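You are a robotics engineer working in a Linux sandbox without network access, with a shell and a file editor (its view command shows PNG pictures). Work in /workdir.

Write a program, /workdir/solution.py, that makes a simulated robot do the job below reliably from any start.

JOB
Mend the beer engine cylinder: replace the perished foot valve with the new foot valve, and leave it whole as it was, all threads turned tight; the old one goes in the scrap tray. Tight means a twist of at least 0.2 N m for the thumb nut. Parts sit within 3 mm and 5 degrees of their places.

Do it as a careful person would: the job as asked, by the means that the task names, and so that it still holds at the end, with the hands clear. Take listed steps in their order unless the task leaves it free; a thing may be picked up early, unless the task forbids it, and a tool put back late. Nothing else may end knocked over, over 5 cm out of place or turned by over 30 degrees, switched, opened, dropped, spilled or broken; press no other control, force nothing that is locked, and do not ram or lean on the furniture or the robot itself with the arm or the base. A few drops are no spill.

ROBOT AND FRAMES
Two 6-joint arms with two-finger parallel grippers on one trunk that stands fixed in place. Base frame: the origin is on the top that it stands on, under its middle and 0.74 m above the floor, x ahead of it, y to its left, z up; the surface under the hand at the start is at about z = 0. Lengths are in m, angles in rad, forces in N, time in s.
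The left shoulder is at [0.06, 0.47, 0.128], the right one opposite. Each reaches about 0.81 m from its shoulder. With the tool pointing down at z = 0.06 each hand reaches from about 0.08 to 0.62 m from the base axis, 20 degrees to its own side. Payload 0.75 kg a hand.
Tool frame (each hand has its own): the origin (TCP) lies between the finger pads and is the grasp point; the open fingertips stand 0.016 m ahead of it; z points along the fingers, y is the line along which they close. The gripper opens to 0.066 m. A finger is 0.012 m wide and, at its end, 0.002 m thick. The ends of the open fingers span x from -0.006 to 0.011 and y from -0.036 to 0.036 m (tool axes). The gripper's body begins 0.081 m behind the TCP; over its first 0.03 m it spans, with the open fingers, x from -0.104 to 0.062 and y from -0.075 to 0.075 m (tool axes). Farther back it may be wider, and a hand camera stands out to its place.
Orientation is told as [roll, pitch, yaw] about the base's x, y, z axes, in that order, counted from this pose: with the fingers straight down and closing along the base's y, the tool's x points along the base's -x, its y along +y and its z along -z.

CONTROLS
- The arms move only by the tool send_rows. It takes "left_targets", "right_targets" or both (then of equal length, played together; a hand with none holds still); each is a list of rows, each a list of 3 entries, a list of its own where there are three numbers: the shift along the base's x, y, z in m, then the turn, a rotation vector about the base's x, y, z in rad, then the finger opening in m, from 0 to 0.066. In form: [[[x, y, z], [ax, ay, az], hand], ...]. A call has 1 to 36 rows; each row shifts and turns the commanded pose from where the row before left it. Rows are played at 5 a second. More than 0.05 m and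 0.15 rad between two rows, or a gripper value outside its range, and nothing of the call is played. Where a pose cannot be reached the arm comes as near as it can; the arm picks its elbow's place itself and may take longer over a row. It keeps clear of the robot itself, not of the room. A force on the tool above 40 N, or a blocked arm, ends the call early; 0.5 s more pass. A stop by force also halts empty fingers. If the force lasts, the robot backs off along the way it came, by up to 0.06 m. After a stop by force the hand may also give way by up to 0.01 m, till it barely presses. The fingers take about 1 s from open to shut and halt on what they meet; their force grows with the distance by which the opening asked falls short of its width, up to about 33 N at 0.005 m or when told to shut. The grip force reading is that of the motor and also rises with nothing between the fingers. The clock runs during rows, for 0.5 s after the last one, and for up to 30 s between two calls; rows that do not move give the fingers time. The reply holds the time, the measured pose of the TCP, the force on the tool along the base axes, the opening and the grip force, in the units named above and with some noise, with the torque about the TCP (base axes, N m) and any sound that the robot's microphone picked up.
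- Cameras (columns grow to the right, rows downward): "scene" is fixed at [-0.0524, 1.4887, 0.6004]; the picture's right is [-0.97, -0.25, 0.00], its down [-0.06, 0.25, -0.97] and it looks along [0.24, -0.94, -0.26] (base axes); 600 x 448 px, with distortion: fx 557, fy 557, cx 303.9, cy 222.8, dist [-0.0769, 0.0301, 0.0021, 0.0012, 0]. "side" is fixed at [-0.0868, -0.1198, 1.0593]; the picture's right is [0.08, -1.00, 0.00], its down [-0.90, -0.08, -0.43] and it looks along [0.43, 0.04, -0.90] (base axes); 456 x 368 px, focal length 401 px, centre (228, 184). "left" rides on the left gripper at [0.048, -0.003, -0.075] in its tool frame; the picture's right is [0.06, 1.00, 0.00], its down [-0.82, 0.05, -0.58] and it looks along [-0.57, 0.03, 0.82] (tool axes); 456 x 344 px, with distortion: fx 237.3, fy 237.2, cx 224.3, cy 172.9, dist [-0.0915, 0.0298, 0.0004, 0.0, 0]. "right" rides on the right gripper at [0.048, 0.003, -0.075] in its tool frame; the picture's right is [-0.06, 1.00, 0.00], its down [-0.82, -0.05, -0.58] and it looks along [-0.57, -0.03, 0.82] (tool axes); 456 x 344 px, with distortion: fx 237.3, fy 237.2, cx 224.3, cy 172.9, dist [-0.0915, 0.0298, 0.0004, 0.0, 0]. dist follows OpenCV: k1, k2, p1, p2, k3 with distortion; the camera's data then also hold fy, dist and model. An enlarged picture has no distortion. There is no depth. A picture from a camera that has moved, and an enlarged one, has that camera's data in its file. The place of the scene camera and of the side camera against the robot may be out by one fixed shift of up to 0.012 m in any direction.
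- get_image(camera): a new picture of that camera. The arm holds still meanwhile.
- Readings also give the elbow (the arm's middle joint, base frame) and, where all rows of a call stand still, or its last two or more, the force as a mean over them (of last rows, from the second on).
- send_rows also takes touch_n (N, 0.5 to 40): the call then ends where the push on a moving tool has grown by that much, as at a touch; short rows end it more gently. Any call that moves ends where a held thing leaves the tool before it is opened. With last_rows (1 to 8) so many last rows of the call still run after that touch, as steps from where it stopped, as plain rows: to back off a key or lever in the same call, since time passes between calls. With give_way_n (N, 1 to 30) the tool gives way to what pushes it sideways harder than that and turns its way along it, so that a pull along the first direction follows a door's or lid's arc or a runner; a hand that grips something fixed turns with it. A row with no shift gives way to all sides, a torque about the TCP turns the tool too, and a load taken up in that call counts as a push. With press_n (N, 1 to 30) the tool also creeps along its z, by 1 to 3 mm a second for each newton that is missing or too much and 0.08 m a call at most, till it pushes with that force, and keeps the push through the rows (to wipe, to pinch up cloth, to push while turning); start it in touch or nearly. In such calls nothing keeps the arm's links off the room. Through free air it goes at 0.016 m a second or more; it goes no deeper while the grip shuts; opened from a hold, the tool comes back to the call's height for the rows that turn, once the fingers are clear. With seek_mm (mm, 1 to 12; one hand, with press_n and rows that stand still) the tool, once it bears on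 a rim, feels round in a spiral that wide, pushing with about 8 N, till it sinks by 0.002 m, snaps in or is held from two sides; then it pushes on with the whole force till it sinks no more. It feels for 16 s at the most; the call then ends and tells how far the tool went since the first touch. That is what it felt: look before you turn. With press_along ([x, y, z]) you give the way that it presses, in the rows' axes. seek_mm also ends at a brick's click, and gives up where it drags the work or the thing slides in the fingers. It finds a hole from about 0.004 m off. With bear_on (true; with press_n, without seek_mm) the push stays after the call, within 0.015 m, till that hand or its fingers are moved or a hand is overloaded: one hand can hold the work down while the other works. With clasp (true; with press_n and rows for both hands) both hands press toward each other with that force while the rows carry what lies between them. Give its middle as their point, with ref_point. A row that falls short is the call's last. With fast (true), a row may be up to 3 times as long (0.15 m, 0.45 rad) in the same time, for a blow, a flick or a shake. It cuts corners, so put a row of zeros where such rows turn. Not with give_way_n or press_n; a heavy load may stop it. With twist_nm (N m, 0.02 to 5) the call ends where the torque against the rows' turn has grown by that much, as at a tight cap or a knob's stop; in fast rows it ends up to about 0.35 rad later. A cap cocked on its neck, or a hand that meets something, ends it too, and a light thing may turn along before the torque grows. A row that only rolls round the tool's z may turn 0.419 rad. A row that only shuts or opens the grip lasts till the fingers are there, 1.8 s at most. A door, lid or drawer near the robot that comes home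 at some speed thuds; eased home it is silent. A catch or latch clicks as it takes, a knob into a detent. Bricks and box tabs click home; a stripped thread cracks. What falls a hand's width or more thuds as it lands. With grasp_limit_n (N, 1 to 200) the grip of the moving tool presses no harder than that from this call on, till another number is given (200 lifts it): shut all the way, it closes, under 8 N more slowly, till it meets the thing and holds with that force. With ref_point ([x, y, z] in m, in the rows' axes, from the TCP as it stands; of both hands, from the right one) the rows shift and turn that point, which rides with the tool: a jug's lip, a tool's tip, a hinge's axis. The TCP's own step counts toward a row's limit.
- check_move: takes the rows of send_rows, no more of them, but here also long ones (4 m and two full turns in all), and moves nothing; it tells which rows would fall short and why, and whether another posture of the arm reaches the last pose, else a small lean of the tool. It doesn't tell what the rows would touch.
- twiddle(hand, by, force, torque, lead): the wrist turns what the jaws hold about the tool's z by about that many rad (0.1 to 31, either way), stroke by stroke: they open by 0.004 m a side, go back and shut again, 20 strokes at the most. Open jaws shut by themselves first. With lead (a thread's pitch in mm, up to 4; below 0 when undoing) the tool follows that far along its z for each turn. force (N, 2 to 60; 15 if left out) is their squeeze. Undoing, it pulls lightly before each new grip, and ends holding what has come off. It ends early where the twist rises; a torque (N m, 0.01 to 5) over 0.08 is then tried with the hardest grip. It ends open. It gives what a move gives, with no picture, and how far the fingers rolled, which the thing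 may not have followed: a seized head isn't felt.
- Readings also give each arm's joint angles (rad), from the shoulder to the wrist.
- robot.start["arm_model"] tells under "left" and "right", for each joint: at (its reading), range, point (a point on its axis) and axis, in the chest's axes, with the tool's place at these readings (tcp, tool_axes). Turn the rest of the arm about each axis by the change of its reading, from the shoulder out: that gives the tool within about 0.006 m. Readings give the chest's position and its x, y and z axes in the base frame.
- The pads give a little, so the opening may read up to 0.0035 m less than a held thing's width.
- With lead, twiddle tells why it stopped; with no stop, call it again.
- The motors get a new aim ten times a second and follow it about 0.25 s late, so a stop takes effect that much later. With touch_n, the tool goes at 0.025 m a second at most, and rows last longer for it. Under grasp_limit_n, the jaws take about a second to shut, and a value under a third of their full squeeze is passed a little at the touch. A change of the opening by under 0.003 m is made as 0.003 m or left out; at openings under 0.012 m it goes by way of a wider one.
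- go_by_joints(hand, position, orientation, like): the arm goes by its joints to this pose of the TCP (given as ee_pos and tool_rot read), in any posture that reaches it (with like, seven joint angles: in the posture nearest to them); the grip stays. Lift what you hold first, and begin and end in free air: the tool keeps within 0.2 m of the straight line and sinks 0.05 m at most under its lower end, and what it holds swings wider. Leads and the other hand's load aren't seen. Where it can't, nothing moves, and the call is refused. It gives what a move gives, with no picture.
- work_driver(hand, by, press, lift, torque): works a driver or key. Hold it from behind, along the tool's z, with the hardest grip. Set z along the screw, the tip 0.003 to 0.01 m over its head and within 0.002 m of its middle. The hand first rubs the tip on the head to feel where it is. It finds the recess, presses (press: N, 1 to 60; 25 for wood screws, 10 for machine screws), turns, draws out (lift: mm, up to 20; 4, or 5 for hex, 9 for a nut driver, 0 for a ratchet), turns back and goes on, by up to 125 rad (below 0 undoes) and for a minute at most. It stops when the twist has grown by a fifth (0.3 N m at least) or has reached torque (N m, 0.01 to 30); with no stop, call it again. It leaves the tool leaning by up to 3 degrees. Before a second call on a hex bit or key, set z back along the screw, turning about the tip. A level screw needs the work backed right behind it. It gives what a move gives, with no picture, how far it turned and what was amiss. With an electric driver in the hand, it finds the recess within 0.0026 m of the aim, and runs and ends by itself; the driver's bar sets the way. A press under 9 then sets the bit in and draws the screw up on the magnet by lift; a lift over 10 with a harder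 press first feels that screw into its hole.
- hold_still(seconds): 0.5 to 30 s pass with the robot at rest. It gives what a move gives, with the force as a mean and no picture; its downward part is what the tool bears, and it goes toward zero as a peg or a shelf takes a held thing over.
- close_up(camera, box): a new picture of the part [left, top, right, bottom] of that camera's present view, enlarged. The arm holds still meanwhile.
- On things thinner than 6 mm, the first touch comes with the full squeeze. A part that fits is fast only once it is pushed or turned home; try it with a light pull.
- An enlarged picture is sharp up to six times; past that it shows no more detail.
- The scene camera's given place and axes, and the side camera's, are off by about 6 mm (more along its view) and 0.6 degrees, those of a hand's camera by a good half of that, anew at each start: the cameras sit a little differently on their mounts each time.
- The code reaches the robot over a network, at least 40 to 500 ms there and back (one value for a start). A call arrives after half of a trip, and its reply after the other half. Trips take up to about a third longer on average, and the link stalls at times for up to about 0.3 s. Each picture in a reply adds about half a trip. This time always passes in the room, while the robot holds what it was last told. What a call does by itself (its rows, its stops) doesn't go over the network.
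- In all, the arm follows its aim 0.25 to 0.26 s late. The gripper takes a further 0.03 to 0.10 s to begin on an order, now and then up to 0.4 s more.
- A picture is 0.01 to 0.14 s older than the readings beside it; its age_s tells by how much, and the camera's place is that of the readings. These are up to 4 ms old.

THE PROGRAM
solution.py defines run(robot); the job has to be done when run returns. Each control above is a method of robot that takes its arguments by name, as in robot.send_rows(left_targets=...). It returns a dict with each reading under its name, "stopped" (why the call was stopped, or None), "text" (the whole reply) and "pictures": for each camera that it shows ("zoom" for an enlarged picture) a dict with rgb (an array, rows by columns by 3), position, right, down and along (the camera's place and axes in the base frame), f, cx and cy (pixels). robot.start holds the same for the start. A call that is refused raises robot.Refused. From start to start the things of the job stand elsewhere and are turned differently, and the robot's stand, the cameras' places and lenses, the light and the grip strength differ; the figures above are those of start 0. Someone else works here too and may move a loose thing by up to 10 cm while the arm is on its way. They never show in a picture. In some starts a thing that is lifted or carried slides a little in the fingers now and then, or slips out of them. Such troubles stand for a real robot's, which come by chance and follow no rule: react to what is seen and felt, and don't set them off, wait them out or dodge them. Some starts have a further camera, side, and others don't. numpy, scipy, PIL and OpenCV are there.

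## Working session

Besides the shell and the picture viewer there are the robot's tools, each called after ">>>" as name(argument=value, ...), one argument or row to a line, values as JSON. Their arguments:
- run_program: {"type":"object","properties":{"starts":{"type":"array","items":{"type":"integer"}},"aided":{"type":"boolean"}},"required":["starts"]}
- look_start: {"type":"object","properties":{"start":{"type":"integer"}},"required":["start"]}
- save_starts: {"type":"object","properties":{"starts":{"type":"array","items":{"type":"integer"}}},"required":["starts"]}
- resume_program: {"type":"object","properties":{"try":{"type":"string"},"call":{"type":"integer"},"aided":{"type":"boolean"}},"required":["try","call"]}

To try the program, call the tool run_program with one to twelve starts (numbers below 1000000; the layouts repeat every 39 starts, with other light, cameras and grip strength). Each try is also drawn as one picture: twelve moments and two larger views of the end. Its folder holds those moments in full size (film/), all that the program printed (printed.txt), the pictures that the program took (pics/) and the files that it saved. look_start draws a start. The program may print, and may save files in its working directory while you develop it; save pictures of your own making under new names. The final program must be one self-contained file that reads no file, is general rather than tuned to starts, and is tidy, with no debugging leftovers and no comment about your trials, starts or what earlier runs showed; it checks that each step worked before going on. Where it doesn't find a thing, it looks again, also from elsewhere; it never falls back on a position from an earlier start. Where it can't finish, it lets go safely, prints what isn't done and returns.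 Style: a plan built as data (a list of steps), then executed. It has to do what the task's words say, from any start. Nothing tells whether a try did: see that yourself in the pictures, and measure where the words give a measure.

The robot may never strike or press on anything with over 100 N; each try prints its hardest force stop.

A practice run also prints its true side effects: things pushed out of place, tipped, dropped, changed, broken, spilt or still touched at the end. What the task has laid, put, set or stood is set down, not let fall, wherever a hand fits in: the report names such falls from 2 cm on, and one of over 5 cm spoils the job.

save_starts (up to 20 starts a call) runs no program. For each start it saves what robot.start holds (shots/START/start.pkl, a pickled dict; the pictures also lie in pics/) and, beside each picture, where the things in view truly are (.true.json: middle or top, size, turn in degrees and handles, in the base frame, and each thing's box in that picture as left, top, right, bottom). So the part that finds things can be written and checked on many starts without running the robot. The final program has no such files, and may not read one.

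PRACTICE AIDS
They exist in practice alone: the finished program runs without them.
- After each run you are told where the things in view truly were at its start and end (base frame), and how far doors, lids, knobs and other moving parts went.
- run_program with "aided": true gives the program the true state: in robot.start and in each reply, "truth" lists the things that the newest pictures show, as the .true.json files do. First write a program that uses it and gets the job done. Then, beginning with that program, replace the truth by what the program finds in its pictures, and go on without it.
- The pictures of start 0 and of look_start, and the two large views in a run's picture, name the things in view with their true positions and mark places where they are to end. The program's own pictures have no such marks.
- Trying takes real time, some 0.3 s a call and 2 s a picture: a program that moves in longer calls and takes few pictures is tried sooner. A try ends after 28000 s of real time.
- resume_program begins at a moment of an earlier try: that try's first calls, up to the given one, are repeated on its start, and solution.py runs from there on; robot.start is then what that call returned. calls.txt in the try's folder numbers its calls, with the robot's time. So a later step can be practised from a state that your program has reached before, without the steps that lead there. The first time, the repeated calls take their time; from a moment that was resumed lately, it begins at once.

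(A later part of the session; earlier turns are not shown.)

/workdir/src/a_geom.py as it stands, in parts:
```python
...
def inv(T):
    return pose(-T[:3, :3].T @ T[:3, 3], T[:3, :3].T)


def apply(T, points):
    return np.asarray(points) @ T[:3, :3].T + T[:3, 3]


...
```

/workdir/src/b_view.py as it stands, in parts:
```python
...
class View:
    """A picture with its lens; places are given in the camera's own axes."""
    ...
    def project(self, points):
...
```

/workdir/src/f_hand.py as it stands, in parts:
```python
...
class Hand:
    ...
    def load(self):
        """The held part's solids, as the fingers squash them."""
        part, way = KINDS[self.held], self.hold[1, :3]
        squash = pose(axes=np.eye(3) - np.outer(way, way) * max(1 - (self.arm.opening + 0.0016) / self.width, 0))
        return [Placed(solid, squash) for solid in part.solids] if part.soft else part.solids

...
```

```bash
cd /workdir && cut -c1-420 runs/072_start447/log.txt | head -50
```

```text
STEP 5 take out the piston t=289 call 192 cpu 0
start [152.1   2.6  55.9] shoulder [0.0599 0.4701 0.128 ] chest [-0.0001, 0.0001, 0.128]
left hand would fall short: row 2, 3 (row 2: the arm would meet the robot's body; short by 0.027 m and 0.0 rad; no clear posture reaches the last pose from here; it does with the tool turned by [0.244, -0.105, 0.0] rad about the base axes) {'stopped': None, 'left hand would fall short': "row 2, 3 (row 2: the arm would meet the robot's body; short by 0.027 m and 0.0 rad; no clear posture reaches the last pose from her
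-2.0 0.02 (-0.06, 0.1) left hand would fall short: row 2, 3 (row 2: the arm would meet the robot's body; short by 0.027 m and 0.0 rad; another posture of the arm reaches the last pose)
-2.0 0.02 (-0.06, 0.14) every row is in reach
-2.0 0.02 (-0.06, 0.18) every row is in reach
-2.0 0.02 (0.0, 0.12) left hand would fall short: row 3 (row 3: the arm would meet the robot's body; short by 0.103 m and 0.0 rad; no clear posture reaches the last pose from here; it does with the tool turned by [0.087, -0.244, 0.017] rad about the base axes)
-2.0 0.02 (0, 0.15) every row is in reach
-2.0 0.02 (0, 0.18) every row is in reach
-2.0 0.02 (0.08, 0.08) every row is in reach
-2.0 0.02 (0.1, 0.1) every row is in reach
-2.0 0.02 (0.12, 0.0) every row is in reach
-2.0 0.02 (0.15, 0) every row is in reach
-2.0 0.12 (-0.06, 0.1) left hand would fall short: row 2, 3 (row 2: the arm would meet the robot's body; short by 0.027 m and 0.0 rad; no clear posture reaches the last pose from here; it does with the tool turned by [0.244, -0.105, 0.0] rad about the base axes)
-2.0 0.12 (-0.06, 0.14) every row is in reach
-2.0 0.12 (-0.06, 0.18) every row is in reach
-2.0 0.12 (0.0, 0.12) left hand would fall short: row 3 (row 3: the arm would meet the robot's body; short by 0.004 m and 0.0 rad; no clear posture reaches the last pose from here; it does with the tool turned by [0.105, 0.244, -0.017] rad about the base axes)
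-2.0 0.12 (0, 0.15) every row is in reach
-2.0 0.12 (0, 0.18) every row is in reach
-2.0 0.12 (0.08, 0.08) every row is in reach
-2.0 0.12 (0.1, 0.1) every row is in reach
-2.0 0.12 (0.12, 0.0) every row is in reach
-2.0 0.12 (0.15, 0) every row is in reach
-2.0 0.2 (-0.06, 0.1) left hand would fall short: row 2, 3 (row 2: the arm would meet the robot's body; short by 0.027 m and 0.0 rad; no clear posture reaches the last pose from here; it does with the tool turned by [-0.105, -0.244, 0.017] rad about the base axes)
-2.0 0.2 (-0.06, 0.14) every row is in reach
-2.0 0.2 (-0.06, 0.18) every row is in reach
-2.0 0.2 (0.0, 0.12) every row is in reach
-2.0 0.2 (0, 0.15) every row is in reach
-2.0 0.2 (0, 0.18) every row is in reach
-2.0 0.2 (0.08, 0.08) every row is in reach
-2.0 0.2 (0.1, 0.1) every row is in reach
-2.0 0.2 (0.12, 0.0) every row is in reach
-2.0 0.2 (0.15, 0) every row is in reach
-0.5 0.02 (-0.06, 0.1) every row is in reach
-0.5 0.02 (-0.06, 0.14) every row is in reach
-0.5 0.02 (-0.06, 0.18) every row is in reach
-0.5 0.02 (0.0, 0.12) every row is in reach
-0.5 0.02 (0, 0.15) every row is in reach
-0.5 0.02 (0, 0.18) every row is in reach
-0.5 0.02 (0.08, 0.08) every row is in reach
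-0.5 0.02 (0.1, 0.1) every row is in reach
-0.5 0.02 (0.12, 0.0) every row is in reach
-0.5 0.02 (0.15, 0) every row is in reach
-0.5 0.12 (-0.06, 0.1) every row is in reach
-0.5 0.12 (-0.06, 0.14) every row is in reach
-0.5 0.12 (-0.06, 0.18) every row is in reach
-0.5 0.12 (0.0, 0.12) every row is in reach
-0.5 0.12 (0, 0.15) every row is in reach
-0.5 0.12 (0, 0.18) every row is in reach
-0.5 0.12 (0.08, 0.08) every row is in reach
```

```bash
cd /workdir && sed -n 150,215p src/c_parts.py; grep -n "^class \|^def " src/a_geom.py src/b_view.py src/c_parts.py; cat tmp/lib.sh; ls shots | tr '\n' ' '
```

```text
            + [Round(0.003, 0.034, ROD_TOP - 0.001, "s", at=(0, y)) for y in (-ROD_Y, ROD_Y)]
            + [hole(0.0038, 0.0083, (x, y)) for x in (-0.0373, 0.0373) for y in (-0.0702, 0.0702)])
VALVE = dict(solids=[Round(0.0035, 0, 0.016, "bs"), Round(0.014, 0.016, 0.021), Round(0.0065, 0.021, 0.033),
                     Round(0.0055, 0.033, 0.034, "t")],
             tinted=skin([Round(0.014, 0.016, 0.021, bore=0.007)], 0.003), tilts=(0, 57, 90, 122, 180),
             tip=0.024, width=0.013, yaw=-57, lean=2, seat_spins=(0, -66, 114, 180), gates={0.034: "base"},
             girth=(0.0185, 0.028), soft=True)
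CAGE = Part([Round(0.028, 0, 0.0058, "tb"), Round(0.0242, 0.0058, 0.0107, "tb"), Round(0.0196, 0.0107, 0.0246),
             Round(0.018, 0.0246, 0.026, "t")],
            tilts=(0, 114, 180), tip=0.016, width=0.039, yaw=-57, lean=2, seat_spins=(0, -66, 114, 180),
            gates={0.052: "base", 0.038: "base"}, girth=(0.003, 0.056), sway=25)
BARREL = Part([Round(0.028, 0, 0.115, "tbsi", bore=0.025)], tilts=(0, 90),
              tip=0.086, width=0.056, gates={0.045: "cage"}, girth=(0.062, 0.056), sway=5)
PISTON = Part([Round(0.0245, 0, 0.0076), Round(0.0245, 0.0076, 0.0164, "ts"), Round(0.0245, 0.0164, 0.0227, "ts"),
               Round(0.005, 0.0227, 0.1507, "s"), Round(0.0036, 0.1507, 0.152, "t")],
              tilts=(0, 98), tip=0.106, width=0.01, lean=5, gates={0.155: "barrel"}, girth=(0.04, 0.01), sway=12)
COVER = Part([Round(0.024, 0, 0.006, ""), block(0.029, 0.063, 0.006, 0.016),
              Round(0.0126, 0.016, 0.032, "tsi", bore=0.0058)]
             + [hole(0.0038, 0.016, (0, y)) for y in (-ROD_Y, ROD_Y)]
             + [Round(0.0047, 0.016, 0.02, "t", at=(x, 0)) for x in (-0.0206, 0.0206)],
             yaws=ALL_ROUND[:12], tilts=(0, 90, 136, 180), tip=0.007, width=0.058, spins=(0, 180),
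             gates={0.212: "piston", 0.171: "base", 0.155: "base"}, girth=(0.011, 0.058), sway=42,
             handles=((0.025, [standing(0, 0, 0.027, angle * DEG) for angle in ALL_ROUND[:12]]),
                      (0.01, [pose((x, y, 0.011), rot((np.pi / 2, 0, 0)))
                              for x in (-0.022, 0.022) for y in (-0.027, 0.027)])))
NUT = Part([Round(0.007, 0, 0.004), hole(0.0045, 0), Round(0.0125, 0.004, 0.014, "tbsi", bore=0.0036)],
           tilts=(0, 36, 90, 180), tip=0.0035, width=0.024, aside=0.0005, gates={ROD_TOP: "base"},
           girth=(0.009, 0.024), sway=15)

KINDS = {
    "base": BASE, "old valve": Part(**VALVE), "new valve": Part(tint=BLUE, **VALVE), "cage": CAGE, "barrel": BARREL,
    "piston": PISTON, "cover": COVER, "left nut": NUT, "right nut": NUT,
    "tray": Kind([block(0.052, 0.037, 0, 0.004)] + [block(0.0015, 0.038, 0, 0.026, at=(x, 0)) for x in (-0.0535, 0.0535)]
                 + [block(0.053, 0.0015, 0, 0.026, at=(0, y)) for y in (-0.0385, 0.0385)],
                 RED, outline=[tray_outline()], yaws=ALL_ROUND[:12], share=0.38, count=32),
    "rack": Kind([block(0.02, 0.05, 0, 0.024)] + [hole(0.0043, 0.024, (0, y)) for y in (-0.025, 0.025)],
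                 beside=Round(0.075, 0, 0).ring(0.075, 0.01, 0.02)[0] * (0.7, 1, 1), yaws=ALL_ROUND[:12], share=0.38),
    "leaflet": Kind([Convex([(x, y, z) for y in (-0.213, 0.213) for x, z in ((-0.0965, 0), (0.052, 0.266), (0.0965, 0))],
                            [(0, 3), (3, 4), (1, 4)])],
                    PAPER, rim_of_leaflet(0.012), rim_of_leaflet(-0.012), yaws=range(-24, 25, 4), share=0.46, count=30),
    "arm's foot": Kind([Round(0.115, 0, 0.025), Round(0.07, 0.025, 0.1)]),
    "mast": Kind([Round(0.055, 0, 0.07), Round(0.025, 0.07, 0.6)]),
}
SEATS = {
    "old valve": standing(0, 0, 0.018), "new valve": standing(0, 0, 0.018), "cage": standing(0, 0, 0.034),
    "barrel": standing(0, 0, 0.04), "piston": standing(0, 0, 0.06), "cover": standing(0, 0, 0.149),
    "left nut": standing(0, ROD_Y, 0.165), "right nut": standing(0, -ROD_Y, 0.165),
}
UNDER = {"cage": "new valve", "barrel": "cage", "piston": "barrel", "cover": "piston"}
OUTSIDE = ["barrel", "piston", "cover", "left nut", "right nut"]
CYLINDER = Kind(BASE.solids + [Placed(solid, SEATS[name]) for name in OUTSIDE for solid in KINDS[name].solids], BRASS,
                skin([Round(0.011, 0.175, 0.179, at=(0, y)) for y in (-ROD_Y, 0, ROD_Y)], 0.003),
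                patch=0.011, yaws=range(-90, 90, 10))


def wide_for(width):
    """The opening at which the fingers pass over a thing."""
    return min(max(width + 0.018, 0.04), OPEN)


def fingers(opening, margin=0.0):
    """Both fingers in the tool's axes; with a margin, a cover for all of them up to the gripper's body."""
    corners = np.array([(x, y, TIP_Z) for y in (-0.0001, 0.0016) for x in (0.0088, -0.0013)]
                       + [(x, y, -0.041) for y in (0.0053, 0.0267) for x in (0.0202, -0.0203)])
    if margin:
        corners = np.vstack([corners, [(x, y, z) for x in (-0.026, 0.024) for y in (0.005, 0.03) for z in (-0.05, -0.07)]])
src/a_geom.py:15:class Trouble(Exception):
src/a_geom.py:26:def rot(vector):
src/a_geom.py:30:def rotvec(matrix):
src/a_geom.py:34:def pose(place=(0, 0, 0), axes=None):
src/a_geom.py:42:def inv(T):
src/a_geom.py:46:def apply(T, points):
src/a_geom.py:50:def unit(v):
src/a_geom.py:54:def wrap(angle):
src/a_geom.py:58:def standing(x, y, z=0.0, yaw=0.0):
src/a_geom.py:62:def spin(angle):
src/a_geom.py:66:def pitched(angle):
src/a_geom.py:70:def raised(T, height):
src/a_geom.py:74:def yaw_of(T):
src/a_geom.py:78:def tilt_of(T):
src/a_geom.py:82:def nudged(T, step):
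src/a_geom.py:87:def step_between(A, B):
src/a_geom.py:93:def gap_between(A, B):
src/a_geom.py:98:def close(A, B, shift, turn):
src/a_geom.py:102:def adjoint(T):
src/a_geom.py:108:def doubt(T, frame, shifts, turns):
src/a_geom.py:114:def tool_axes(yaw, lean=(0.0, 0.0)):
src/a_geom.py:118:def tool_angles(T):
src/a_geom.py:125:def between(A, B, turn, shares):
src/a_geom.py:136:def spaced(a, b, gap):
src/a_geom.py:140:def segment(a, b, gap):
src/a_geom.py:145:class Round:
src/a_geom.py:193:class Convex:
src/a_geom.py:216:class Silhouette(Convex):
src/a_geom.py:225:class Placed:
src/a_geom.py:242:def block(half_x, half_y, z0, z1, drawn="tbs", at=(0.0, 0.0)):
src/a_geom.py:250:def hole(radius, z, at=(0.0, 0.0)):
src/a_geom.py:254:def skin(solids, gap):
src/a_geom.py:261:def hidden(points, eye, bodies, inset=0.00012):
src/b_view.py:4:class View:
src/b_view.py:89:def sample(image, pixels):
src/b_view.py:97:def outline(view, solids, T, others=(), gap_px=4.0):
src/b_view.py:111:def drawn(view, points, tangents, T):
src/b_view.py:118:def leverage(view, points, normals, T):
src/b_view.py:125:def nearest_edges(view, pixels, normals, reach, blur):
src/b_view.py:141:class Fit:
src/b_view.py:154:def refine(view, solids, T, prior, spread, others, reaches):
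src/b_view.py:176:def slide(view, T, pixels, normals, reach, keep):
src/b_view.py:188:def locate(view, solids, T, spread, others=(), keep=3):
src/b_view.py:203:def likely_poses(view, camera, mask, shown, kind, places, keep, hope=lambda places: 1.0):
src/c_parts.py:11:class Kind:
src/c_parts.py:70:class Part(Kind):
src/c_parts.py:133:def rim_of_leaflet(inset):
src/c_parts.py:140:def tray_outline():
src/c_parts.py:205:def wide_for(width):
src/c_parts.py:210:def fingers(opening, margin=0.0):
src/c_parts.py:221:def hand_points(opening):
( cat src/*.py | grep -v '#F$'; cat tmp/dev.py; echo "import sys; sys.path.insert(0,'/workdir/tmp'); LOG[0]=sys.stdout; DEV['pics']=False; from mont import mont"; cat $1 ) > tmp/_lib$$.py; f=tmp/_lib$$.py; shift; python3 $f "$@"; rm $f
0 1 10 11 12 13 14 15 16 17 18 19 2 20 21 22 23 24 25 26 27 28 29 3 30 31 32 33 34 35 36 37 38 4 5 6 7 8 9 
```

```bash
cd /workdir && grep -v "every row" runs/072_start447/log.txt | cut -c1-170 | tail -n +4; cat src/g_sight.py
```

```text
-2.0 0.02 (-0.06, 0.1) left hand would fall short: row 2, 3 (row 2: the arm would meet the robot's body; short by 0.027 m and 0.0 rad; another posture of the arm reaches 
-2.0 0.02 (0.0, 0.12) left hand would fall short: row 3 (row 3: the arm would meet the robot's body; short by 0.103 m and 0.0 rad; no clear posture reaches the last pose 
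-2.0 0.12 (-0.06, 0.1) left hand would fall short: row 2, 3 (row 2: the arm would meet the robot's body; short by 0.027 m and 0.0 rad; no clear posture reaches the last p
-2.0 0.12 (0.0, 0.12) left hand would fall short: row 3 (row 3: the arm would meet the robot's body; short by 0.004 m and 0.0 rad; no clear posture reaches the last pose 
-2.0 0.2 (-0.06, 0.1) left hand would fall short: row 2, 3 (row 2: the arm would meet the robot's body; short by 0.027 m and 0.0 rad; no clear posture reaches the last po
# ---------------------------------------------------------------- looking

SIDES = ((0, 8), (65, 10), (-65, 10), (0, 24), (120, 0), (-120, 0), (0, -8))
SWEEP = ((0.18, 0.2), (0.0, 0.2), (-0.14, 0.0), (-0.15, -0.12), (0.03, -0.15), (0.15, 0.0), (0.13, -0.22))


class Lookout:
    """Finds the things with the hand's camera, and keeps the arm's calibration."""

    def __init__(self, hand):
        self.hand, self.arm, self.bench = hand, hand.arm, hand.bench
        self.eye, self.wood = Eye(hand.arm), None
        self.landmark = CYLINDER.solids
        self.hopes = {name: np.ones(self.bench.bare.shape) for name in KINDS}

    def screens(self, camera, but=()):
        """All that may hide something from the camera, in its axes."""
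        tool, hand = inv(self.eye.mount), self.hand
        bodies = [(fingers(self.arm.opening, 0.0007), tool)]
        if hand.held and hand.held not in but:
            bodies.append((hand.load, tool @ hand.hold))
        return bodies + [(KINDS[name].solids, inv(camera) @ T) for name, T in self.bench.things.items() if name not in but]

    def stand_off(self, target, turn, lean, distance=0.33):
        """Bring the camera to where it sees target from one side; returns whether the arm gets there."""
        T = pose(axes=tool_axes(self.arm.heading(target) + turn * DEG)) @ pitched(-lean * DEG)
        ahead = self.eye.mount[:3, 3] + distance * np.array([-np.sin(18 * DEG), 0, np.cos(18 * DEG)])
        return self.hand.reach(self.hand.hover(pose(target - apply(T, ahead)) @ T, OPEN), None if self.hand.held else OPEN)

    def views(self, target, distance=0.3):
        """Stand off from target on one side after another."""
        return (True for turn, lean in SIDES if self.stand_off(target, turn, lean, distance))

    def match(self, view, camera):
        """Fit the landmark where the calibration expects it; the whole cylinder again and again, while that gains."""
        cal, whole = self.arm.cal, self.landmark is CYLINDER.solids
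        T, J = cal.expect(view.told, cal.levers(self.arm.q))
        spread = J @ cal.cov @ J.T + cal.wobble(T, 2)
        others = self.screens(camera, self.bench.things if whole else ("base",))
        fit = locate(view, self.landmark, T, spread, others)
        while whole and (again := locate(view, self.landmark, fit.T, 4 * spread, others)).share > fit.share + 0.02:
            fit = again
            log("   again", round(fit.share, 2))  #D
        dev_fit("sight", view, self.landmark, T, fit, others, inv(self.eye.mount))  #D
        return fit

    def take_in(self, view, fit):
        """Correct the calibration by a fit of the landmark, if it is a good one; returns whether it is."""
        cal, good = self.arm.cal, fit.share >= 0.5 and fit.count >= 40
        if good:
            cal.sights.append((view.told, cal.levers(self.arm.q), fit))
            cal.solve()
        return good

    def sight(self):
        """Look at the cylinder's base to correct the calibration; returns whether it was recognised."""
        view, camera = self.eye.picture(BASE.skin[::40], 25 if len(self.arm.cal.sights) < 3 else 6)
        return self.take_in(view, self.match(view, camera))

    def sight_fingers(self):
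        """Correct the camera's place on the hand by a sight of the fingertips against bare wood."""
        arm, cal = self.arm, self.arm.cal
        arm.grip(0.035)
        view, _ = self.eye.picture(apply(arm.tool, [(0.01, y, z) for y in (-0.026, 0.026) for z in (TIP_Z, -0.012)]), 15)
        T = inv(self.eye.mount)
        A = adjoint(inv(T))
        fit = locate(view, fingers(arm.opening), T, A @ cal.cov[cal.MOUNT, cal.MOUNT] @ A.T + cal.wobble(T, 0.5))
        dev_fit("fingers", view, fingers(arm.opening), T, fit, ())  #D
        if fit.share < 0.5:
            return False
        cal.finger_sights.append((self.eye.nominal, fit))
        cal.solve()
        return True

    def find_cylinder(self):
        """Look over the bench from high up, and make the cylinder's base the origin."""
        arm, cal = self.arm, self.arm.cal
        for heading, lean in ((-55, 10), (-25, 10), (-85, 10), (-55, 25), (-55, -3)):
            arm.go(standing(*arm.waist[:2], 0.33, heading * DEG) @ pose((0.22, 0, 0), TOOL_DOWN) @ pitched(-lean * DEG))
            view, camera = self.eye.picture()
            self.wood = np.median(view.tint[:view.height // 4], (0, 1)) if self.wood is None else self.wood
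            mask, shown = view.likeness(self.wood, CYLINDER.tint), ~view.covered(self.screens(camera))
            fits = []
            for T in likely_poses(view, camera, mask, shown, CYLINDER, grid(camera[:3, 3], 0.45, 0.005).reshape(-1, 3), 5):
                cal.guess = T
                fits.append(self.match(view, camera))
            if fits:
                fit = max(fits, key=lambda fit: fit.share * (fit.count > 150))
                cal.guess = standing(*apply(camera, fit.T[:3, 3])[:2], 0, yaw_of(camera @ fit.T))
                if self.take_in(view, fit):
                    return
            cal.guess = np.eye(4)
        raise Trouble("the cylinder was not found")

    def has_tint(self, view, kind, T, others):
        """Whether a thing that is known by its tint shows it, at T in the camera's axes."""
        if kind.tint is None:
            return True
        marks = apply(T, kind.marks)
        pixels = view.project(marks[~hidden(marks, np.zeros(3), others)])
        return sample(view.likeness(self.wood, kind.tint), pixels).sum() > 0.15 * view.inside(pixels).sum()

    def fit(self, name, guesses, picture=None, shift=0.003, turn=2.0):
        """Fit a thing at the best of some guesses and note its pose; returns whether it was recognised."""
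        kind, searching = KINDS[name], len(guesses) > 1
        points = np.vstack([apply(T, kind.skin[::11]) for T in guesses])
        view, camera = picture or self.eye.picture(points, max(12, 2400 * shift))
        others = self.screens(camera, (name,))
        edges = view.tinted(self.wood, kind.tint) if kind.outline else view

        def near(T):
            lift, lean = (0.004, 5 * DEG if tilt_of(T) > 0.2 else DEG) if isinstance(kind, Part) else (0.00005, 0.01 * DEG)
            spread = doubt(T, pose(apply(T, kind.marks.mean(0))), (shift, shift, lift), (lean, lean, turn * DEG))
            return locate(edges, kind.outline or kind.solids, inv(camera) @ T, spread, others, 1 if searching else 3)

        def merit(fit):
            T = camera @ fit.T
            if fit.count < kind.count or searching and self.bench.mistaken(name, T, camera[:3, 3]):
                return 0.0
            return fit.least - 15 * max(self.bench.sunk(name, T) - 0.004, searching * (self.bench.aloft(name, T) - 0.006), 0)

        def worth(fit):
            return max(merit(fit) - kind.share, 0) * fit.count

        fits = [near(T) for T in guesses]
        for keep in (5, 2) if searching else (1,):
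            fits = sorted(fits, key=merit)[-keep:]
            fits += [near(camera @ fit.T) for fit in fits if merit(fit) < kind.share + 0.1]
        fit = max(fits, key=lambda fit: (worth(fit), merit(fit)))
        if worth(fit) and 180 in kind.tilts and not by_seat(name, camera @ fit.T):
            flipped = near(kind.flipped(camera @ fit.T))
            if worth(flipped) > 1.5 * worth(fit) + 8: log("   FLIPPED", worth(fit), worth(flipped))  #D
            fit = flipped if worth(flipped) > 1.5 * worth(fit) + 8 else fit
        dev_fit(name, view, kind.outline or kind.solids, inv(camera) @ guesses[0], fit, others, camera=camera)  #D
        if merit(fit) < kind.share + 0.1 * searching or not self.has_tint(view, kind, fit.T, others):
            return False
        T = camera @ fit.T
        back = (camera - T)[:3, 3]
        self.bench.note(name, pose(back / back[2] * max(self.bench.sunk(name, T) - 0.0015, 0)) @ T)
        return True

    def glance(self, wanted=(), around=(0, 0), half=0.45):
        """Take in all that the camera sees: the wanted things, if they are in view, and where the wood is bare."""
        view, camera = self.eye.picture()
        for name in wanted:
            kind, hope = KINDS[name], self.hopes[name]
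            mask, shown = view.likeness(self.wood, kind.tint), ~view.covered(self.screens(camera))
            places = grid(around, half, max(0.003, kind.radius / 25)).reshape(-1, 3)
            places = places[np.linalg.norm(places - self.arm.waist, axis=1) < 0.72]
            for T in likely_poses(view, camera, mask, shown, kind, places, 3, lambda some: hope[self.bench.cells(some)]):
                spot = apply(T, kind.marks.mean(0)) * (1, 1, 0)
                guesses = [pose(spot - apply(rest, kind.marks.mean(0)) * (1, 1, 0)) @ rest for rest in kind.rests]
                if self.fit(name, guesses, (view, camera) if kind.radius > 0.1 else None, 0.006, 6):
                    break
                if not kind.tint:
                    hope[np.linalg.norm(self.bench.floor - spot, axis=-1) < 0.016] *= 0.5
        self.bench.scan(view, camera, self.wood, view.covered(self.screens(camera)))
        dev_glance(self, view, camera)  #D

    def missing(self, names):
        return [name for name in names if name not in self.bench.things]

    def overviews(self):
        """Stand off from one stretch of the bench after another, and again from other sides."""
        return (True for first, (x, y) in product(range(4), SWEEP)
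                if any(self.stand_off(np.array([x, y, 0]), turn, lean + 6, 0.36) for turn, lean in SIDES[first:]))

    def sweep(self, needed):
        """Look over the bench till the needed things are found."""
        for looks, _ in enumerate(self.overviews(), 1):
            self.glance(self.missing(needed))
            if looks >= 5 and not self.missing(needed):
                return
        raise Trouble("not found: " + ", ".join(self.missing(needed)))

    def searches(self, name, last):
        """Look for a thing step by step: at its seat, toppled where it last was, round about, then all over the bench."""
        kind, seated = KINDS[name], by_seat(name, last, 0.03)
        place = apply(last, kind.middle) * (1, 1, 0)
        ledges = [ledge for ledge in self.bench.ledges() if np.hypot(*(ledge - place)[:2]) < 0.07 + kind.length]
        for _ in self.views(place + UP * min(last[2, 3], ROD_TOP) / 2 * (np.hypot(*place[:2]) < 0.1)):
            for guesses in kind.perches(SEATS[name]) if seated else ():
                yield self.fit(name, guesses, None, 0.004, 6)
            yield self.fit(name, [pose((last - rest)[:3, 3] * (1, 1, 0)) @ rest for rest in kind.rests], None, 0.005, 6)
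            yield self.glance([name], place, 0.3)
            for ledge in ledges:
                yield self.fit(name, [pose(ledge) @ rest for rest in kind.rests], None, 0.009, 6)
        for _ in self.overviews():
            yield self.glance([name])

    def borne_out(self, name):
        """Whether a find is on the bench, and is seen in the same pose from two sides if the arm reaches them."""
        T, looks = self.bench.things[name], 0
        middle = apply(T, KINDS[name].middle)
        if not self.bench.top()[self.bench.cells(middle[None])][0]:
            return False
        before = unit(self.eye.place - middle)
        for _ in self.views(middle):
            side = unit(self.eye.place - middle)
            if side @ before > np.cos(15 * DEG):
                continue
            if self.fit(name, [T, raised(T, self.bench.sunk(name, T))]):
                if close(T, self.bench.things[name], 0.007, 8 * DEG):
                    return True
                T, before = self.bench.things[name], side
            if (looks := looks + 1) > 3:
                break
        return not looks

    def find(self, name):
        """Find a thing that is not where it was; the likeliest places are near, were bare and are not yet tried."""
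        self.bench.forget(name)
        away = np.linalg.norm((self.bench.floor - self.bench.last[name][:3, 3])[..., :2], axis=-1)
        self.hopes[name] = np.where(distance_to(self.bench.bare) < 0.005, 1.0, 0.5) / np.hypot(1, away / 0.25)
        self.hopes[name][~self.bench.top()] *= 0.5
        log(f"   find {name}")  #D
        if DEV.get('nf'): raise Trouble("dev: no more searching")  #D
        for _ in self.searches(name, self.bench.last[name]):
            if name in self.bench.things and (KINDS[name].tint or self.bench.sits(name) or self.borne_out(name)):
                return
            self.bench.forget(name)
        raise Trouble(f"the {name} was not found")

    def confirm(self, name):
        """Look whether a thing is where it was; if it isn't, find it. Returns whether it was there."""
        T = self.bench.things[name]
        if not self.fit(name, [T]):
            self.find(name)
            alike = [self.bench.things[name] @ spin(angle * DEG) for angle in KINDS[name].spins]
            self.bench.note(name, max(alike, key=lambda found: found[:3, 0] @ T[:3, 0]))
        return close(T, self.bench.things[name], 0.008, 0.2)

    def tray_is_empty(self):
        """Whether the scrap tray's floor is red all over."""
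        floor = grid((0, 0), 0.05, 0.001)[:, 16:-16].reshape(-1, 3) + UP * 0.004
        floor = apply(self.bench.things["tray"], floor)
        view, camera = self.eye.picture(floor)
        seen = apply(inv(camera), floor)
        pixels = view.project(seen[~hidden(seen, np.zeros(3), self.screens(camera, ("old valve",)))])
        redness = (sample(view.tint, pixels[view.inside(pixels)]) - self.wood) @ RED / np.dot(RED, RED)
        log("   not red", (redness < 0.35).sum(), len(redness))  #D
        return (redness < 0.35).sum() < 20

    def regard_load(self):
        """Measure how the held part sits in the fingers, where it may have slid or swung; returns whether it is seen."""
        hand, part, mount = self.hand, KINDS[self.hand.held], self.eye.mount
        if hand.empty:
            raise Trouble(f"the {hand.held} has left the fingers")
        view, camera = self.eye.picture(apply(self.arm.tool @ hand.hold, part.skin[::7]), 16)
        others, down = self.screens(camera, (hand.held, *self.bench.things)), -self.arm.tool[2, :3]
        pads, fits = pose(PADS), []
        drops = np.arange(0, part.length - part.tip if part.tall else 0.01, 0.003)
        for slides in product(drops[:4], [0]), product(drops[:4], (-4, 4, -9, 9, -15, 15)), product(drops[4:], [0]):
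            for drop, swing in slides:
                guess = pose(down * drop) @ pads @ pitched(swing * DEG) @ inv(pads) @ hand.hold
                spread = doubt(guess, pads, (0.0012, 0.0005, 0.001), np.array([0.5, 0.5 if part.soft else 1.2, 1]) * DEG)
                fit = locate(view, hand.load, inv(mount) @ guess, spread, others, 1)
                fits.append((fit.share - 5 * min(drop, 0.02) - 0.06 * bool(swing), len(fits), fit))
            merit, _, fit = max(fits)
            if merit > 0.5:
                break
        dev_fit("held", view, hand.load, inv(mount) @ hand.hold, fit, others, camera=mount)  #D
        log("     ", np.round([f[0] for f in fits[:10]], 2))  #D
        if fit.share > 0.38:
            hand.hold = mount @ fit.T
        return fit.share > 0.38
```

```bash
cd /workdir && cat > tmp/t71.py <<'EOF'
import glob
ims=[]
for s in range(0,39,3):
    d=pickle.load(open(f'shots/{s}/start.pkl','rb')); p=d['pictures']['scene']; v=View(p)
    im=np.ascontiguousarray(v.rgb[:,:,::-1]).copy()
    im=cv2.convertScaleAbs(im,alpha=1.8)
    print(s,np.round(p['position'],2),'side' in d['pictures'] and np.round(d['pictures']['side']['position'],2))
    for z in np.arange(0,0.8,0.1):
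        for x,y,c in((0,0,(0,255,0)),(-0.1,0,(255,255,0)),(-0.2,0,(255,0,255))):
            u=v.project(apply(inv(v.told),[(x,y,z)]))[0]
            cv2.circle(im,tuple(u.round().astype(int)),2,c,-1)
    ims.append(im)
ims=[cv2.resize(i,(600,448)) for i in ims]
cv2.imwrite('tmp/m.png',np.vstack([np.hstack(ims[:3]),np.hstack(ims[3:6])]))
EOF
sh tmp/lib.sh tmp/t71.py
```

```text
0 [-0.05  1.49  0.6 ] [-0.09 -0.12  1.06]
3 [ 0.03 -0.95  0.48] [ 0.19 -0.25  1.15]
6 [-0.31 -0.7   0.6 ] [-0.1   0.01  1.09]
9 [-0.61 -0.97  0.6 ] [-0.05  0.17  1.16]
12 [-0.08  0.83  0.45] [ 0.02 -0.22  1.12]
15 [ 0.09 -0.99  0.43] [-0.    0.01  1.15]
18 [-0.05  0.78  0.54] [ 0.06 -0.1   1.12]
21 [-0.01  0.77  0.52] [-0.06 -0.07  1.09]
24 [ 0.12 -0.89  0.4 ] [-0.2  -0.07  1.39]
27 [-0.6  -0.94  0.53] [-0.08 -0.08  1.45]
30 [ 0.25 -0.95  0.57] [-0.2  -0.36  1.41]
33 [-0.26 -0.63  0.57] [-0.06 -0.03  1.05]
36 [ 0.06 -0.88  0.46] [ 0.49 -0.06  1.14]
```

View /workdir/tmp/m.png

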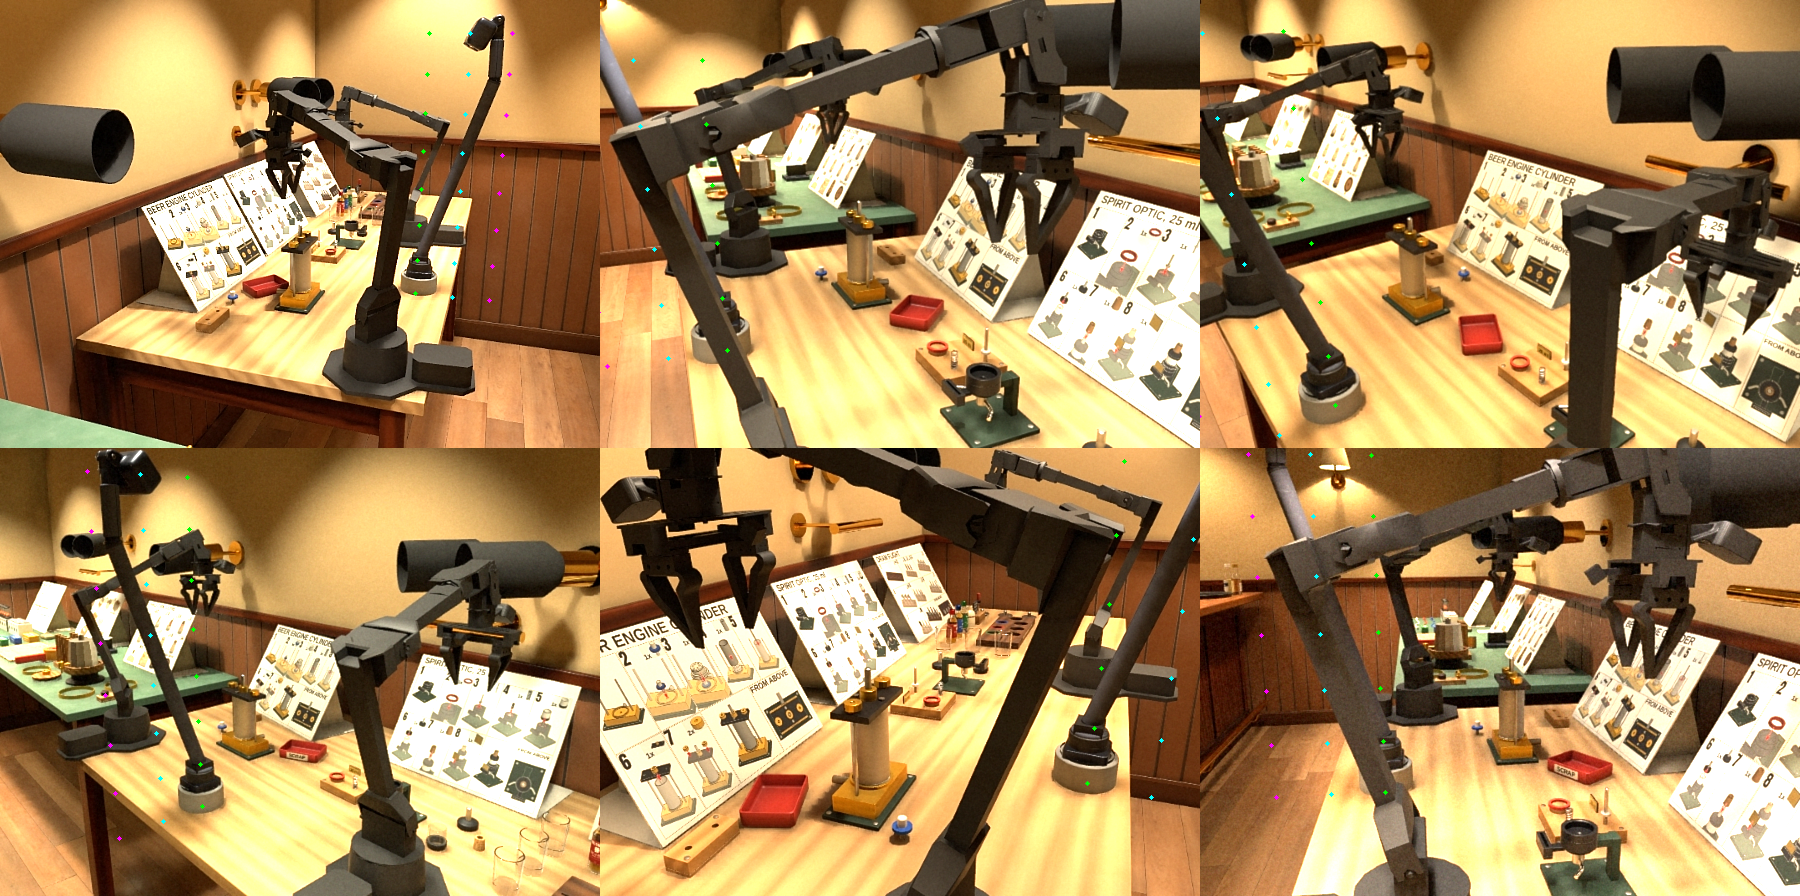

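```bash
cd /workdir && cat > tmp/t72.py <<'EOF'
import glob
ims=[]
for r in sorted(glob.glob('runs/0*_start4*')):
    if not os.path.exists(r+'/S08.state') or not r[5:8] in('065','067','071'): continue
    d=pickle.load(open(r+'/S08.state','rb')); th=d['things']; M=inv(th['mast'])
    print(r[5:],' '.join(f"{n[:6]} {np.round(apply(M,th[n][:3,3])[:2],2)}" for n in('base','left nut','right nut','cover','piston','barrel','cage') if n in th))
EOF
sh tmp/lib.sh tmp/t72.py; sed -n 140,262p src/a_geom.py; sed -n 1,70p src/c_parts.py; sed -n 215,240p src/c_parts.py
```

```text
065_start415 base [0.21 0.18] left n [0.35 0.18] right  [0.07 0.19] cover [-0.06  0.14] piston [0.26 0.33] barrel [0.34 0.26] cage [0.13 0.04]
065_start416 base [0.31 0.17] left n [0.17 0.07] right  [0.18 0.26] cover [0.32 0.36] piston [0.4  0.41] barrel [0.05 0.12] cage [0.24 0.31]
065_start417 base [0.33 0.12] left n [0.19 0.14] right  [0.19 0.08] cover [0.36 0.31] piston [0.22 0.23] barrel [0.12 0.18] cage [0.44 0.39]
065_start418 base [0.26 0.18] left n [0.12 0.18] right  [0.12 0.11] cover [-0.    0.17] piston [0.17 0.04] barrel [0.51 0.45] cage [0.3  0.42]
065_start419 base [0.34 0.15] left n [0.2  0.17] right  [0.19 0.1 ] cover [0.36 0.34] piston [0.15 0.03] barrel [0.22 0.26] cage [0.08 0.13]
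065_start420 base [0.2  0.17] left n [0.06 0.16] right  [0.34 0.18] cover [-0.06  0.18] piston [0.25 0.33] barrel [0.12 0.04] cage [0.08 0.23]
065_start421 base [0.28 0.21] left n [0.15 0.19] right  [0.15 0.12] cover [0.29 0.4 ] piston [0.16 0.05] barrel [0.06 0.13] cage [0.4  0.16]
065_start422 base [0.29 0.16] left n [0.15 0.17] right  [0.14 0.11] cover [0.31 0.35] piston [0.14 0.03] barrel [0.07 0.15] cage [0.19 0.25]
065_start423 base [0.31 0.15] left n [0.17 0.15] right  [0.17 0.08] cover [0.36 0.43] piston [0.12 0.02] barrel [0.08 0.11] cage [0.42 0.22]
065_start424 base [0.31 0.18] left n [0.15 0.14] right  [0.18 0.07] cover [0.29 0.4 ] piston [0.1  0.07] barrel [0.01 0.13] cage [0.37 0.48]
065_start425 base [0.29 0.22] left n [0.14 0.18] right  [0.29 0.4 ] cover [0.03 0.16] piston [0.36 0.37] barrel [0.35 0.46] cage [0.09 0.09]
065_start426 base [0.29 0.2 ] left n [0.15 0.19] right  [0.15 0.12] cover [0.29 0.4 ] piston [0.17 0.04] barrel [0.03 0.12] cage [0.4  0.27]
067_start427 base [0.29 0.18] left n [0.15 0.13] right  [0.16 0.06] cover [0.3  0.37] piston [0.03 0.15] barrel [0.37 0.46] cage [0.22 0.03]
067_start428 base [0.21 0.19] left n [0.07 0.17] right  [0.35 0.18] cover [-0.05  0.17] piston [0.12 0.05] barrel [0.01 0.12] cage [0.34 0.26]
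067_start429 base [0.3  0.16] left n [0.16 0.17] right  [0.15 0.1 ] cover [0.31 0.35] piston [0.12 0.02] barrel [0.07 0.12] cage [0.39 0.42]
067_start430 base [0.22 0.24] left n [0.08 0.21] right  [0.09 0.14] cover [0.16 0.03] piston [0.29 0.39] barrel [0.37 0.28] cage [-0.01  0.17]
067_start431 base [0.29 0.2 ] left n [0.15 0.18] right  [0.28 0.38] cover [0.02 0.18] piston [0.34 0.43] barrel [0.29 0.51] cage [0.09 0.1 ]
067_start432 base [0.29 0.18] left n [0.16 0.17] right  [0.16 0.1 ] cover [0.3 0.4] piston [0.08 0.1 ] barrel [0.13 0.02] cage [0.03 0.2 ]
067_start433 base [0.3  0.18] left n [0.15 0.13] right  [0.16 0.2 ] cover [0.31 0.44] piston [0.07 0.16] barrel [-0.    0.22] cage [0.42 0.24]
067_start434 base [0.29 0.16] left n [0.14 0.12] right  [0.16 0.05] cover [0.05 0.14] piston [0.44 0.23] barrel [0.15 0.21] cage [0.36 0.31]
067_start435 base [0.31 0.17] left n [0.17 0.15] right  [0.17 0.08] cover [0.33 0.36] piston [0.1  0.18] barrel [0.17 0.25] cage [0.43 0.25]
067_start436 base [0.3  0.19] left n [0.17 0.1 ] right  [0.28 0.37] cover [0.32 0.47] piston [0.36 0.34] barrel [0.44 0.24] cage [0.02 0.14]
067_start437 base [0.25 0.19] left n [0.11 0.18] right  [0.11 0.12] cover [-0.01  0.17] piston [0.17 0.06] barrel [0.29 0.39] cage [0.15 0.25]
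067_start438 base [0.27 0.18] left n [0.13 0.16] right  [0.41 0.26] cover [0.01 0.17] piston [0.18 0.04] barrel [0.36 0.47] cage [0.39 0.17]
071_start439 base [0.3  0.17] left n [0.16 0.16] right  [0.44 0.23] cover [0.16 0.05] piston [0.09 0.16] barrel [-0.    0.18] cage [0.27 0.33]
071_start440 base [0.3  0.18] left n [0.15 0.11] right  [0.32 0.35] cover [0.37 0.45] piston [0.39 0.31] barrel [0.21 0.04] cage [0.18 0.21]
071_start441 base [0.29 0.2 ] left n [0.15 0.19] right  [0.15 0.12] cover [0.29 0.41] piston [0.22 0.05] barrel [0.13 0.04] cage [0.06 0.17]
071_start442 base [0.29 0.17] left n [0.15 0.12] right  [0.43 0.23] cover [0.31 0.36] piston [0.19 0.04] barrel [0.07 0.15] cage [0.19 0.22]
071_start443 base [0.31 0.17] left n [0.17 0.17] right  [0.17 0.1 ] cover [0.31 0.36] piston [0.09 0.11] barrel [0.14 0.03] cage [0.38 0.45]
071_start444 base [0.27 0.15] left n [0.13 0.15] right  [0.13 0.08] cover [0.29 0.38] piston [0.41 0.22] barrel [0.05 0.12] cage [0.13 0.23]
071_start445 base [0.25 0.2 ] left n [0.11 0.17] right  [0.12 0.11] cover [0.29 0.41] piston [0.17 0.04] barrel [0.04 0.13] cage [0.34 0.51]
071_start446 base [0.25 0.19] left n [0.11 0.19] right  [0.11 0.12] cover [0.29 0.45] piston [0.14 0.05] barrel [-0.02  0.13] cage [0.37 0.26]
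071_start447 base [0.21 0.19] left n [0.07 0.17] right  [0.08 0.11] cover [0.15 0.01] piston [-0.03  0.21] barrel [ 0.35 -0.15] cage [0.31 0.26]
071_start448 base [0.31 0.14] left n [0.17 0.15] right  [0.17 0.08] cover [0.32 0.34] piston [0.09 0.09] barrel [0.03 0.16] cage [0.4  0.41]
071_start449 base [0.22 0.17] left n [0.09 0.12] right  [0.36 0.18] cover [0.25 0.35] piston [0.13 0.03] barrel [-0.03  0.12] cage [0.32 0.24]
071_start450 base [0.29 0.17] left n [0.43 0.21] right  [0.14 0.12] cover [0.02 0.16] piston [0.18 0.04] barrel [0.09 0.08] cage [0.35 0.31]
def segment(a, b, gap):
    n = max(2, int(np.linalg.norm(b - a) / gap))
    return a + (b - a) * ((np.arange(n) + 0.5) / n)[:, None], np.tile(unit(b - a), (n, 1))


class Round:
    """A cylinder along z; drawn names what shows as edges: top, bottom, sides, and the bore's inner rim."""

    def __init__(self, radius, z0, z1, drawn="tbs", bore=0.0, at=(0.0, 0.0)):
        self.radius, self.z0, self.z1, self.bore = radius, z0, z1, bore
        self.at, self.drawn = np.array(at, float), drawn

    def ring(self, r, z, gap):
        a = np.linspace(0, 2 * np.pi, max(16, int(2 * np.pi * r / gap)), endpoint=False)
        c, s = np.cos(a), np.sin(a)
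        return np.c_[self.at[0] + r * c, self.at[1] + r * s, 0 * a + z], np.c_[-s, c, 0 * a]

    def skin(self, gap):
        rings = [(self.radius, z) for z in spaced(self.z0, self.z1, gap)]
        rings += [(r, z) for r in spaced(self.bore, self.radius, gap) for z in (self.z0, self.z1)]
        return np.vstack([self.ring(r, z, gap)[0] for r, z in rings])

    def edges(self, eye, gap):
        rims = {"t": (self.radius, self.z1), "b": (self.radius, self.z0), "i": (self.bore, self.z1)}
        out = [self.ring(r, z, gap) for key, (r, z) in rims.items() if key in self.drawn]
        to_eye = eye[:2] - self.at
        if "s" in self.drawn and np.hypot(*to_eye) > 1.3 * self.radius:
            for side in (-1, 1):
                a = np.arctan2(to_eye[1], to_eye[0]) + side * np.arccos(self.radius / np.hypot(*to_eye))
                foot = self.at + self.radius * np.array([np.cos(a), np.sin(a)])
                out.append(segment(np.r_[foot, self.z0], np.r_[foot, self.z1], gap))
        return out

    def within(self, radius, start, ray):
        o, d = start[:, :2] - self.at, ray[:, :2]
        a = np.maximum((d * d).sum(1), 1e-14)
        b = (o * d).sum(1) / a
        root = np.sqrt(np.maximum(b * b - ((o * o).sum(1) - radius ** 2) / a, 0))
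        return -b - root, -b + root

    def blocks(self, start, ray, inset):
        dz = np.where(np.abs(ray[:, 2]) < 1e-9, 1e-9, ray[:, 2])
        ta, tb = (self.z0 + inset - start[:, 2]) / dz, (self.z1 - inset - start[:, 2]) / dz
        lo, hi = self.within(self.radius - inset, start, ray)
        lo = np.maximum(np.maximum(lo, np.minimum(ta, tb)), 0)
        hi = np.minimum(np.minimum(hi, np.maximum(ta, tb)), 1)
        hit = hi > lo + 1e-9
        if self.bore:
            a, b = self.within(self.bore + inset, start, ray)
            hit &= (a > lo) | (b < hi)
        return hit


class Convex:
    """The convex hull of some corners; lines are the pairs of corners that show as edges."""

    def __init__(self, corners, lines=()):
        self.corners, self.lines = np.array(corners, float), lines
        hull = ConvexHull(self.corners)
        self.faces, self.planes = hull.simplices, np.unique(hull.equations.round(7), axis=0)

    def skin(self, gap):
        return np.vstack([spaced(p, q, gap) for a, b, c in self.corners[self.faces]
                          for p, q in spaced([a, a], [b, c], gap)])

    def edges(self, eye, gap):
        return [segment(self.corners[a], self.corners[b], gap) for a, b in self.lines]

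    def blocks(self, start, ray, inset):
        height = start @ self.planes[:, :3].T + self.planes[:, 3] + inset
        rate = ray @ self.planes[:, :3].T
        rate = np.where(np.abs(rate) < 1e-12, 1e-12, rate)
        t = -height / rate
        return np.where(rate > 0, t, 1).min(1).clip(None, 1) > np.where(rate < 0, t, 0).max(1).clip(0, None)


class Silhouette(Convex):
    """A convex solid of which only the outline against its background shows."""

    def edges(self, eye, gap):
        middles = self.corners[np.array(self.lines)].mean(1)
        inner = self.blocks(np.tile(eye, (len(middles), 1)), 3 * (middles - eye), 1e-5)
        return [edge for edge, skip in zip(super().edges(eye, gap), inner) if not skip]


class Placed:
    """A solid at a pose, which may also squash it."""

    def __init__(self, solid, T):
        self.solid, self.T, self.back = solid, T, np.linalg.inv(T)

    def skin(self, gap):
        return apply(self.T, self.solid.skin(gap))

    def edges(self, eye, gap):
        return [(apply(self.T, points), tangents @ self.T[:3, :3].T)
                for points, tangents in self.solid.edges(apply(self.back, eye), gap)]

    def blocks(self, start, ray, inset):
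        return self.solid.blocks(apply(self.back, start), ray @ self.back[:3, :3].T, inset)


def block(half_x, half_y, z0, z1, drawn="tbs", at=(0.0, 0.0)):
    corners = [(at[0] + sx * half_x, at[1] + sy * half_y, z)
               for z in (z0, z1) for sx, sy in ((1, 1), (-1, 1), (-1, -1), (1, -1))]
    lines = {"b": [(i, (i + 1) % 4) for i in range(4)], "t": [(4 + i, 4 + (i + 1) % 4) for i in range(4)],
             "s": [(i, i + 4) for i in range(4)]}
    return Convex(corners, [line for key in drawn for line in lines[key]])


def hole(radius, z, at=(0.0, 0.0)):
    return Round(radius, z - 0.0001, z, "t", at=at)


def skin(solids, gap):
    """Points all over some solids, about gap apart."""
    points = np.vstack([solid.skin(gap) for solid in solids])
    points = points[np.argsort(-np.linalg.norm(points - points.mean(0), axis=1))]
    return points[np.unique(np.round(points / (0.7 * gap)), axis=0, return_index=True)[1]]


def hidden(points, eye, bodies, inset=0.00012):
    """Which points lie behind one of the bodies, each a list of solids with its pose."""
# ---------------------------------------------------------------- the things, each in its own axes with z from its foot

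OPEN, TIP_Z, PADS = 0.066, 0.016, UP * 0.011
ROD_Y, ROD_TOP, PITCH = 0.05, 0.177, 0.001
BLUE, RED, PAPER, BRASS = (-0.46, 0.83), (0.75, 0.15), (-0.15, 0.23), (0.08, -0.66)
TALL, UPRIGHT, MOST_LEAN = 0.09, 12 * DEG, 50 * DEG
ALL_ROUND = tuple(range(0, 360, 15))


@dataclass(eq=False)
class Kind:
    """What a thing looks like: its solids, its tint over the wood's, where that is and isn't, and how it may lie.

    It looks the same after each of its spins. One with an outline is fitted by the border of its tint. A fit has to
    meet this share of at least count edge points.
    """

    solids: list
    tint: tuple = None
    tinted: np.ndarray = None
    beside: np.ndarray = None
    patch: float = None
    outline: list = None
    yaws: tuple = (0,)
    tilts: tuple = (0,)
    spins: tuple = (0, 180)
    share: float = 0.34
    count: int = 70

    @cached_property
    def skin(self):
        return skin(self.solids, 0.003)

    @cached_property
    def middle(self):
        return (self.skin.min(0) + self.skin.max(0)) / 2

    @cached_property
    def radius(self):
        return np.hypot(*(self.skin - self.middle)[:, :2].T).max()

    @cached_property
    def length(self):
        return np.ptp(self.skin, axis=0).max()

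    @cached_property
    def marks(self):
        points = skin(self.solids, self.radius / 5) if self.tinted is None else self.tinted
        return points[::len(points) // 60 + 1]

    @property
    def tall(self):
        return 2 * self.middle[2] > TALL

    def depth(self, T):
        """How far the thing at T reaches down into the bench."""
        return -apply(T, self.skin)[:, 2].min()

    def resting(self, T):
        """T, shifted till the thing touches the bench with its middle over the origin."""
        return pose(np.r_[-apply(T, self.middle)[:2], self.depth(T)]) @ T

    @cached_property
    def rests(self):
        return [self.resting(spin(yaw * DEG) @ pitched(tilt * DEG)) for tilt in self.tilts
                for yaw in (ALL_ROUND[::1 if self.length > TALL else 2] if tilt % 180 else self.yaws)]


@dataclass(eq=False)
class Part(Kind):
        corners = np.vstack([corners, [(x, y, z) for x in (-0.026, 0.024) for y in (0.005, 0.03) for z in (-0.05, -0.07)]])
        corners = corners + margin * np.c_[np.sign(corners[:, 0]), np.tile([-1, -1, 1, 1], 4), np.ones(16)]
    return [Convex((corners + (0, opening / 2, 0)) * (1, side, 1), [(0, 1), (0, 2), (1, 5), (2, 6)]) for side in (-1, 1)]


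@lru_cache
def hand_points(opening):
    """Points all over the fingers, the gripper's body and its cameras, in the tool's axes."""
    plate = [(x, side * y, z) for x, y in ((0.015, 0.076), (-0.0235, 0.076), (-0.0362, 0.015), (0.02, 0.012))
             for side in (-1, 1) for z in (-0.081, -0.11)]
    return skin(fingers(opening, 0.0005) + [
        Convex(plate), block(0.0265, 0.058, -0.125, -0.097), block(0.037, 0.024, -0.15, -0.1, at=(-0.067, 0)),
        block(0.02, 0.016, -0.1, -0.06, at=(0.044, 0)), Round(0.036, -0.225, -0.1)], 0.006)
```

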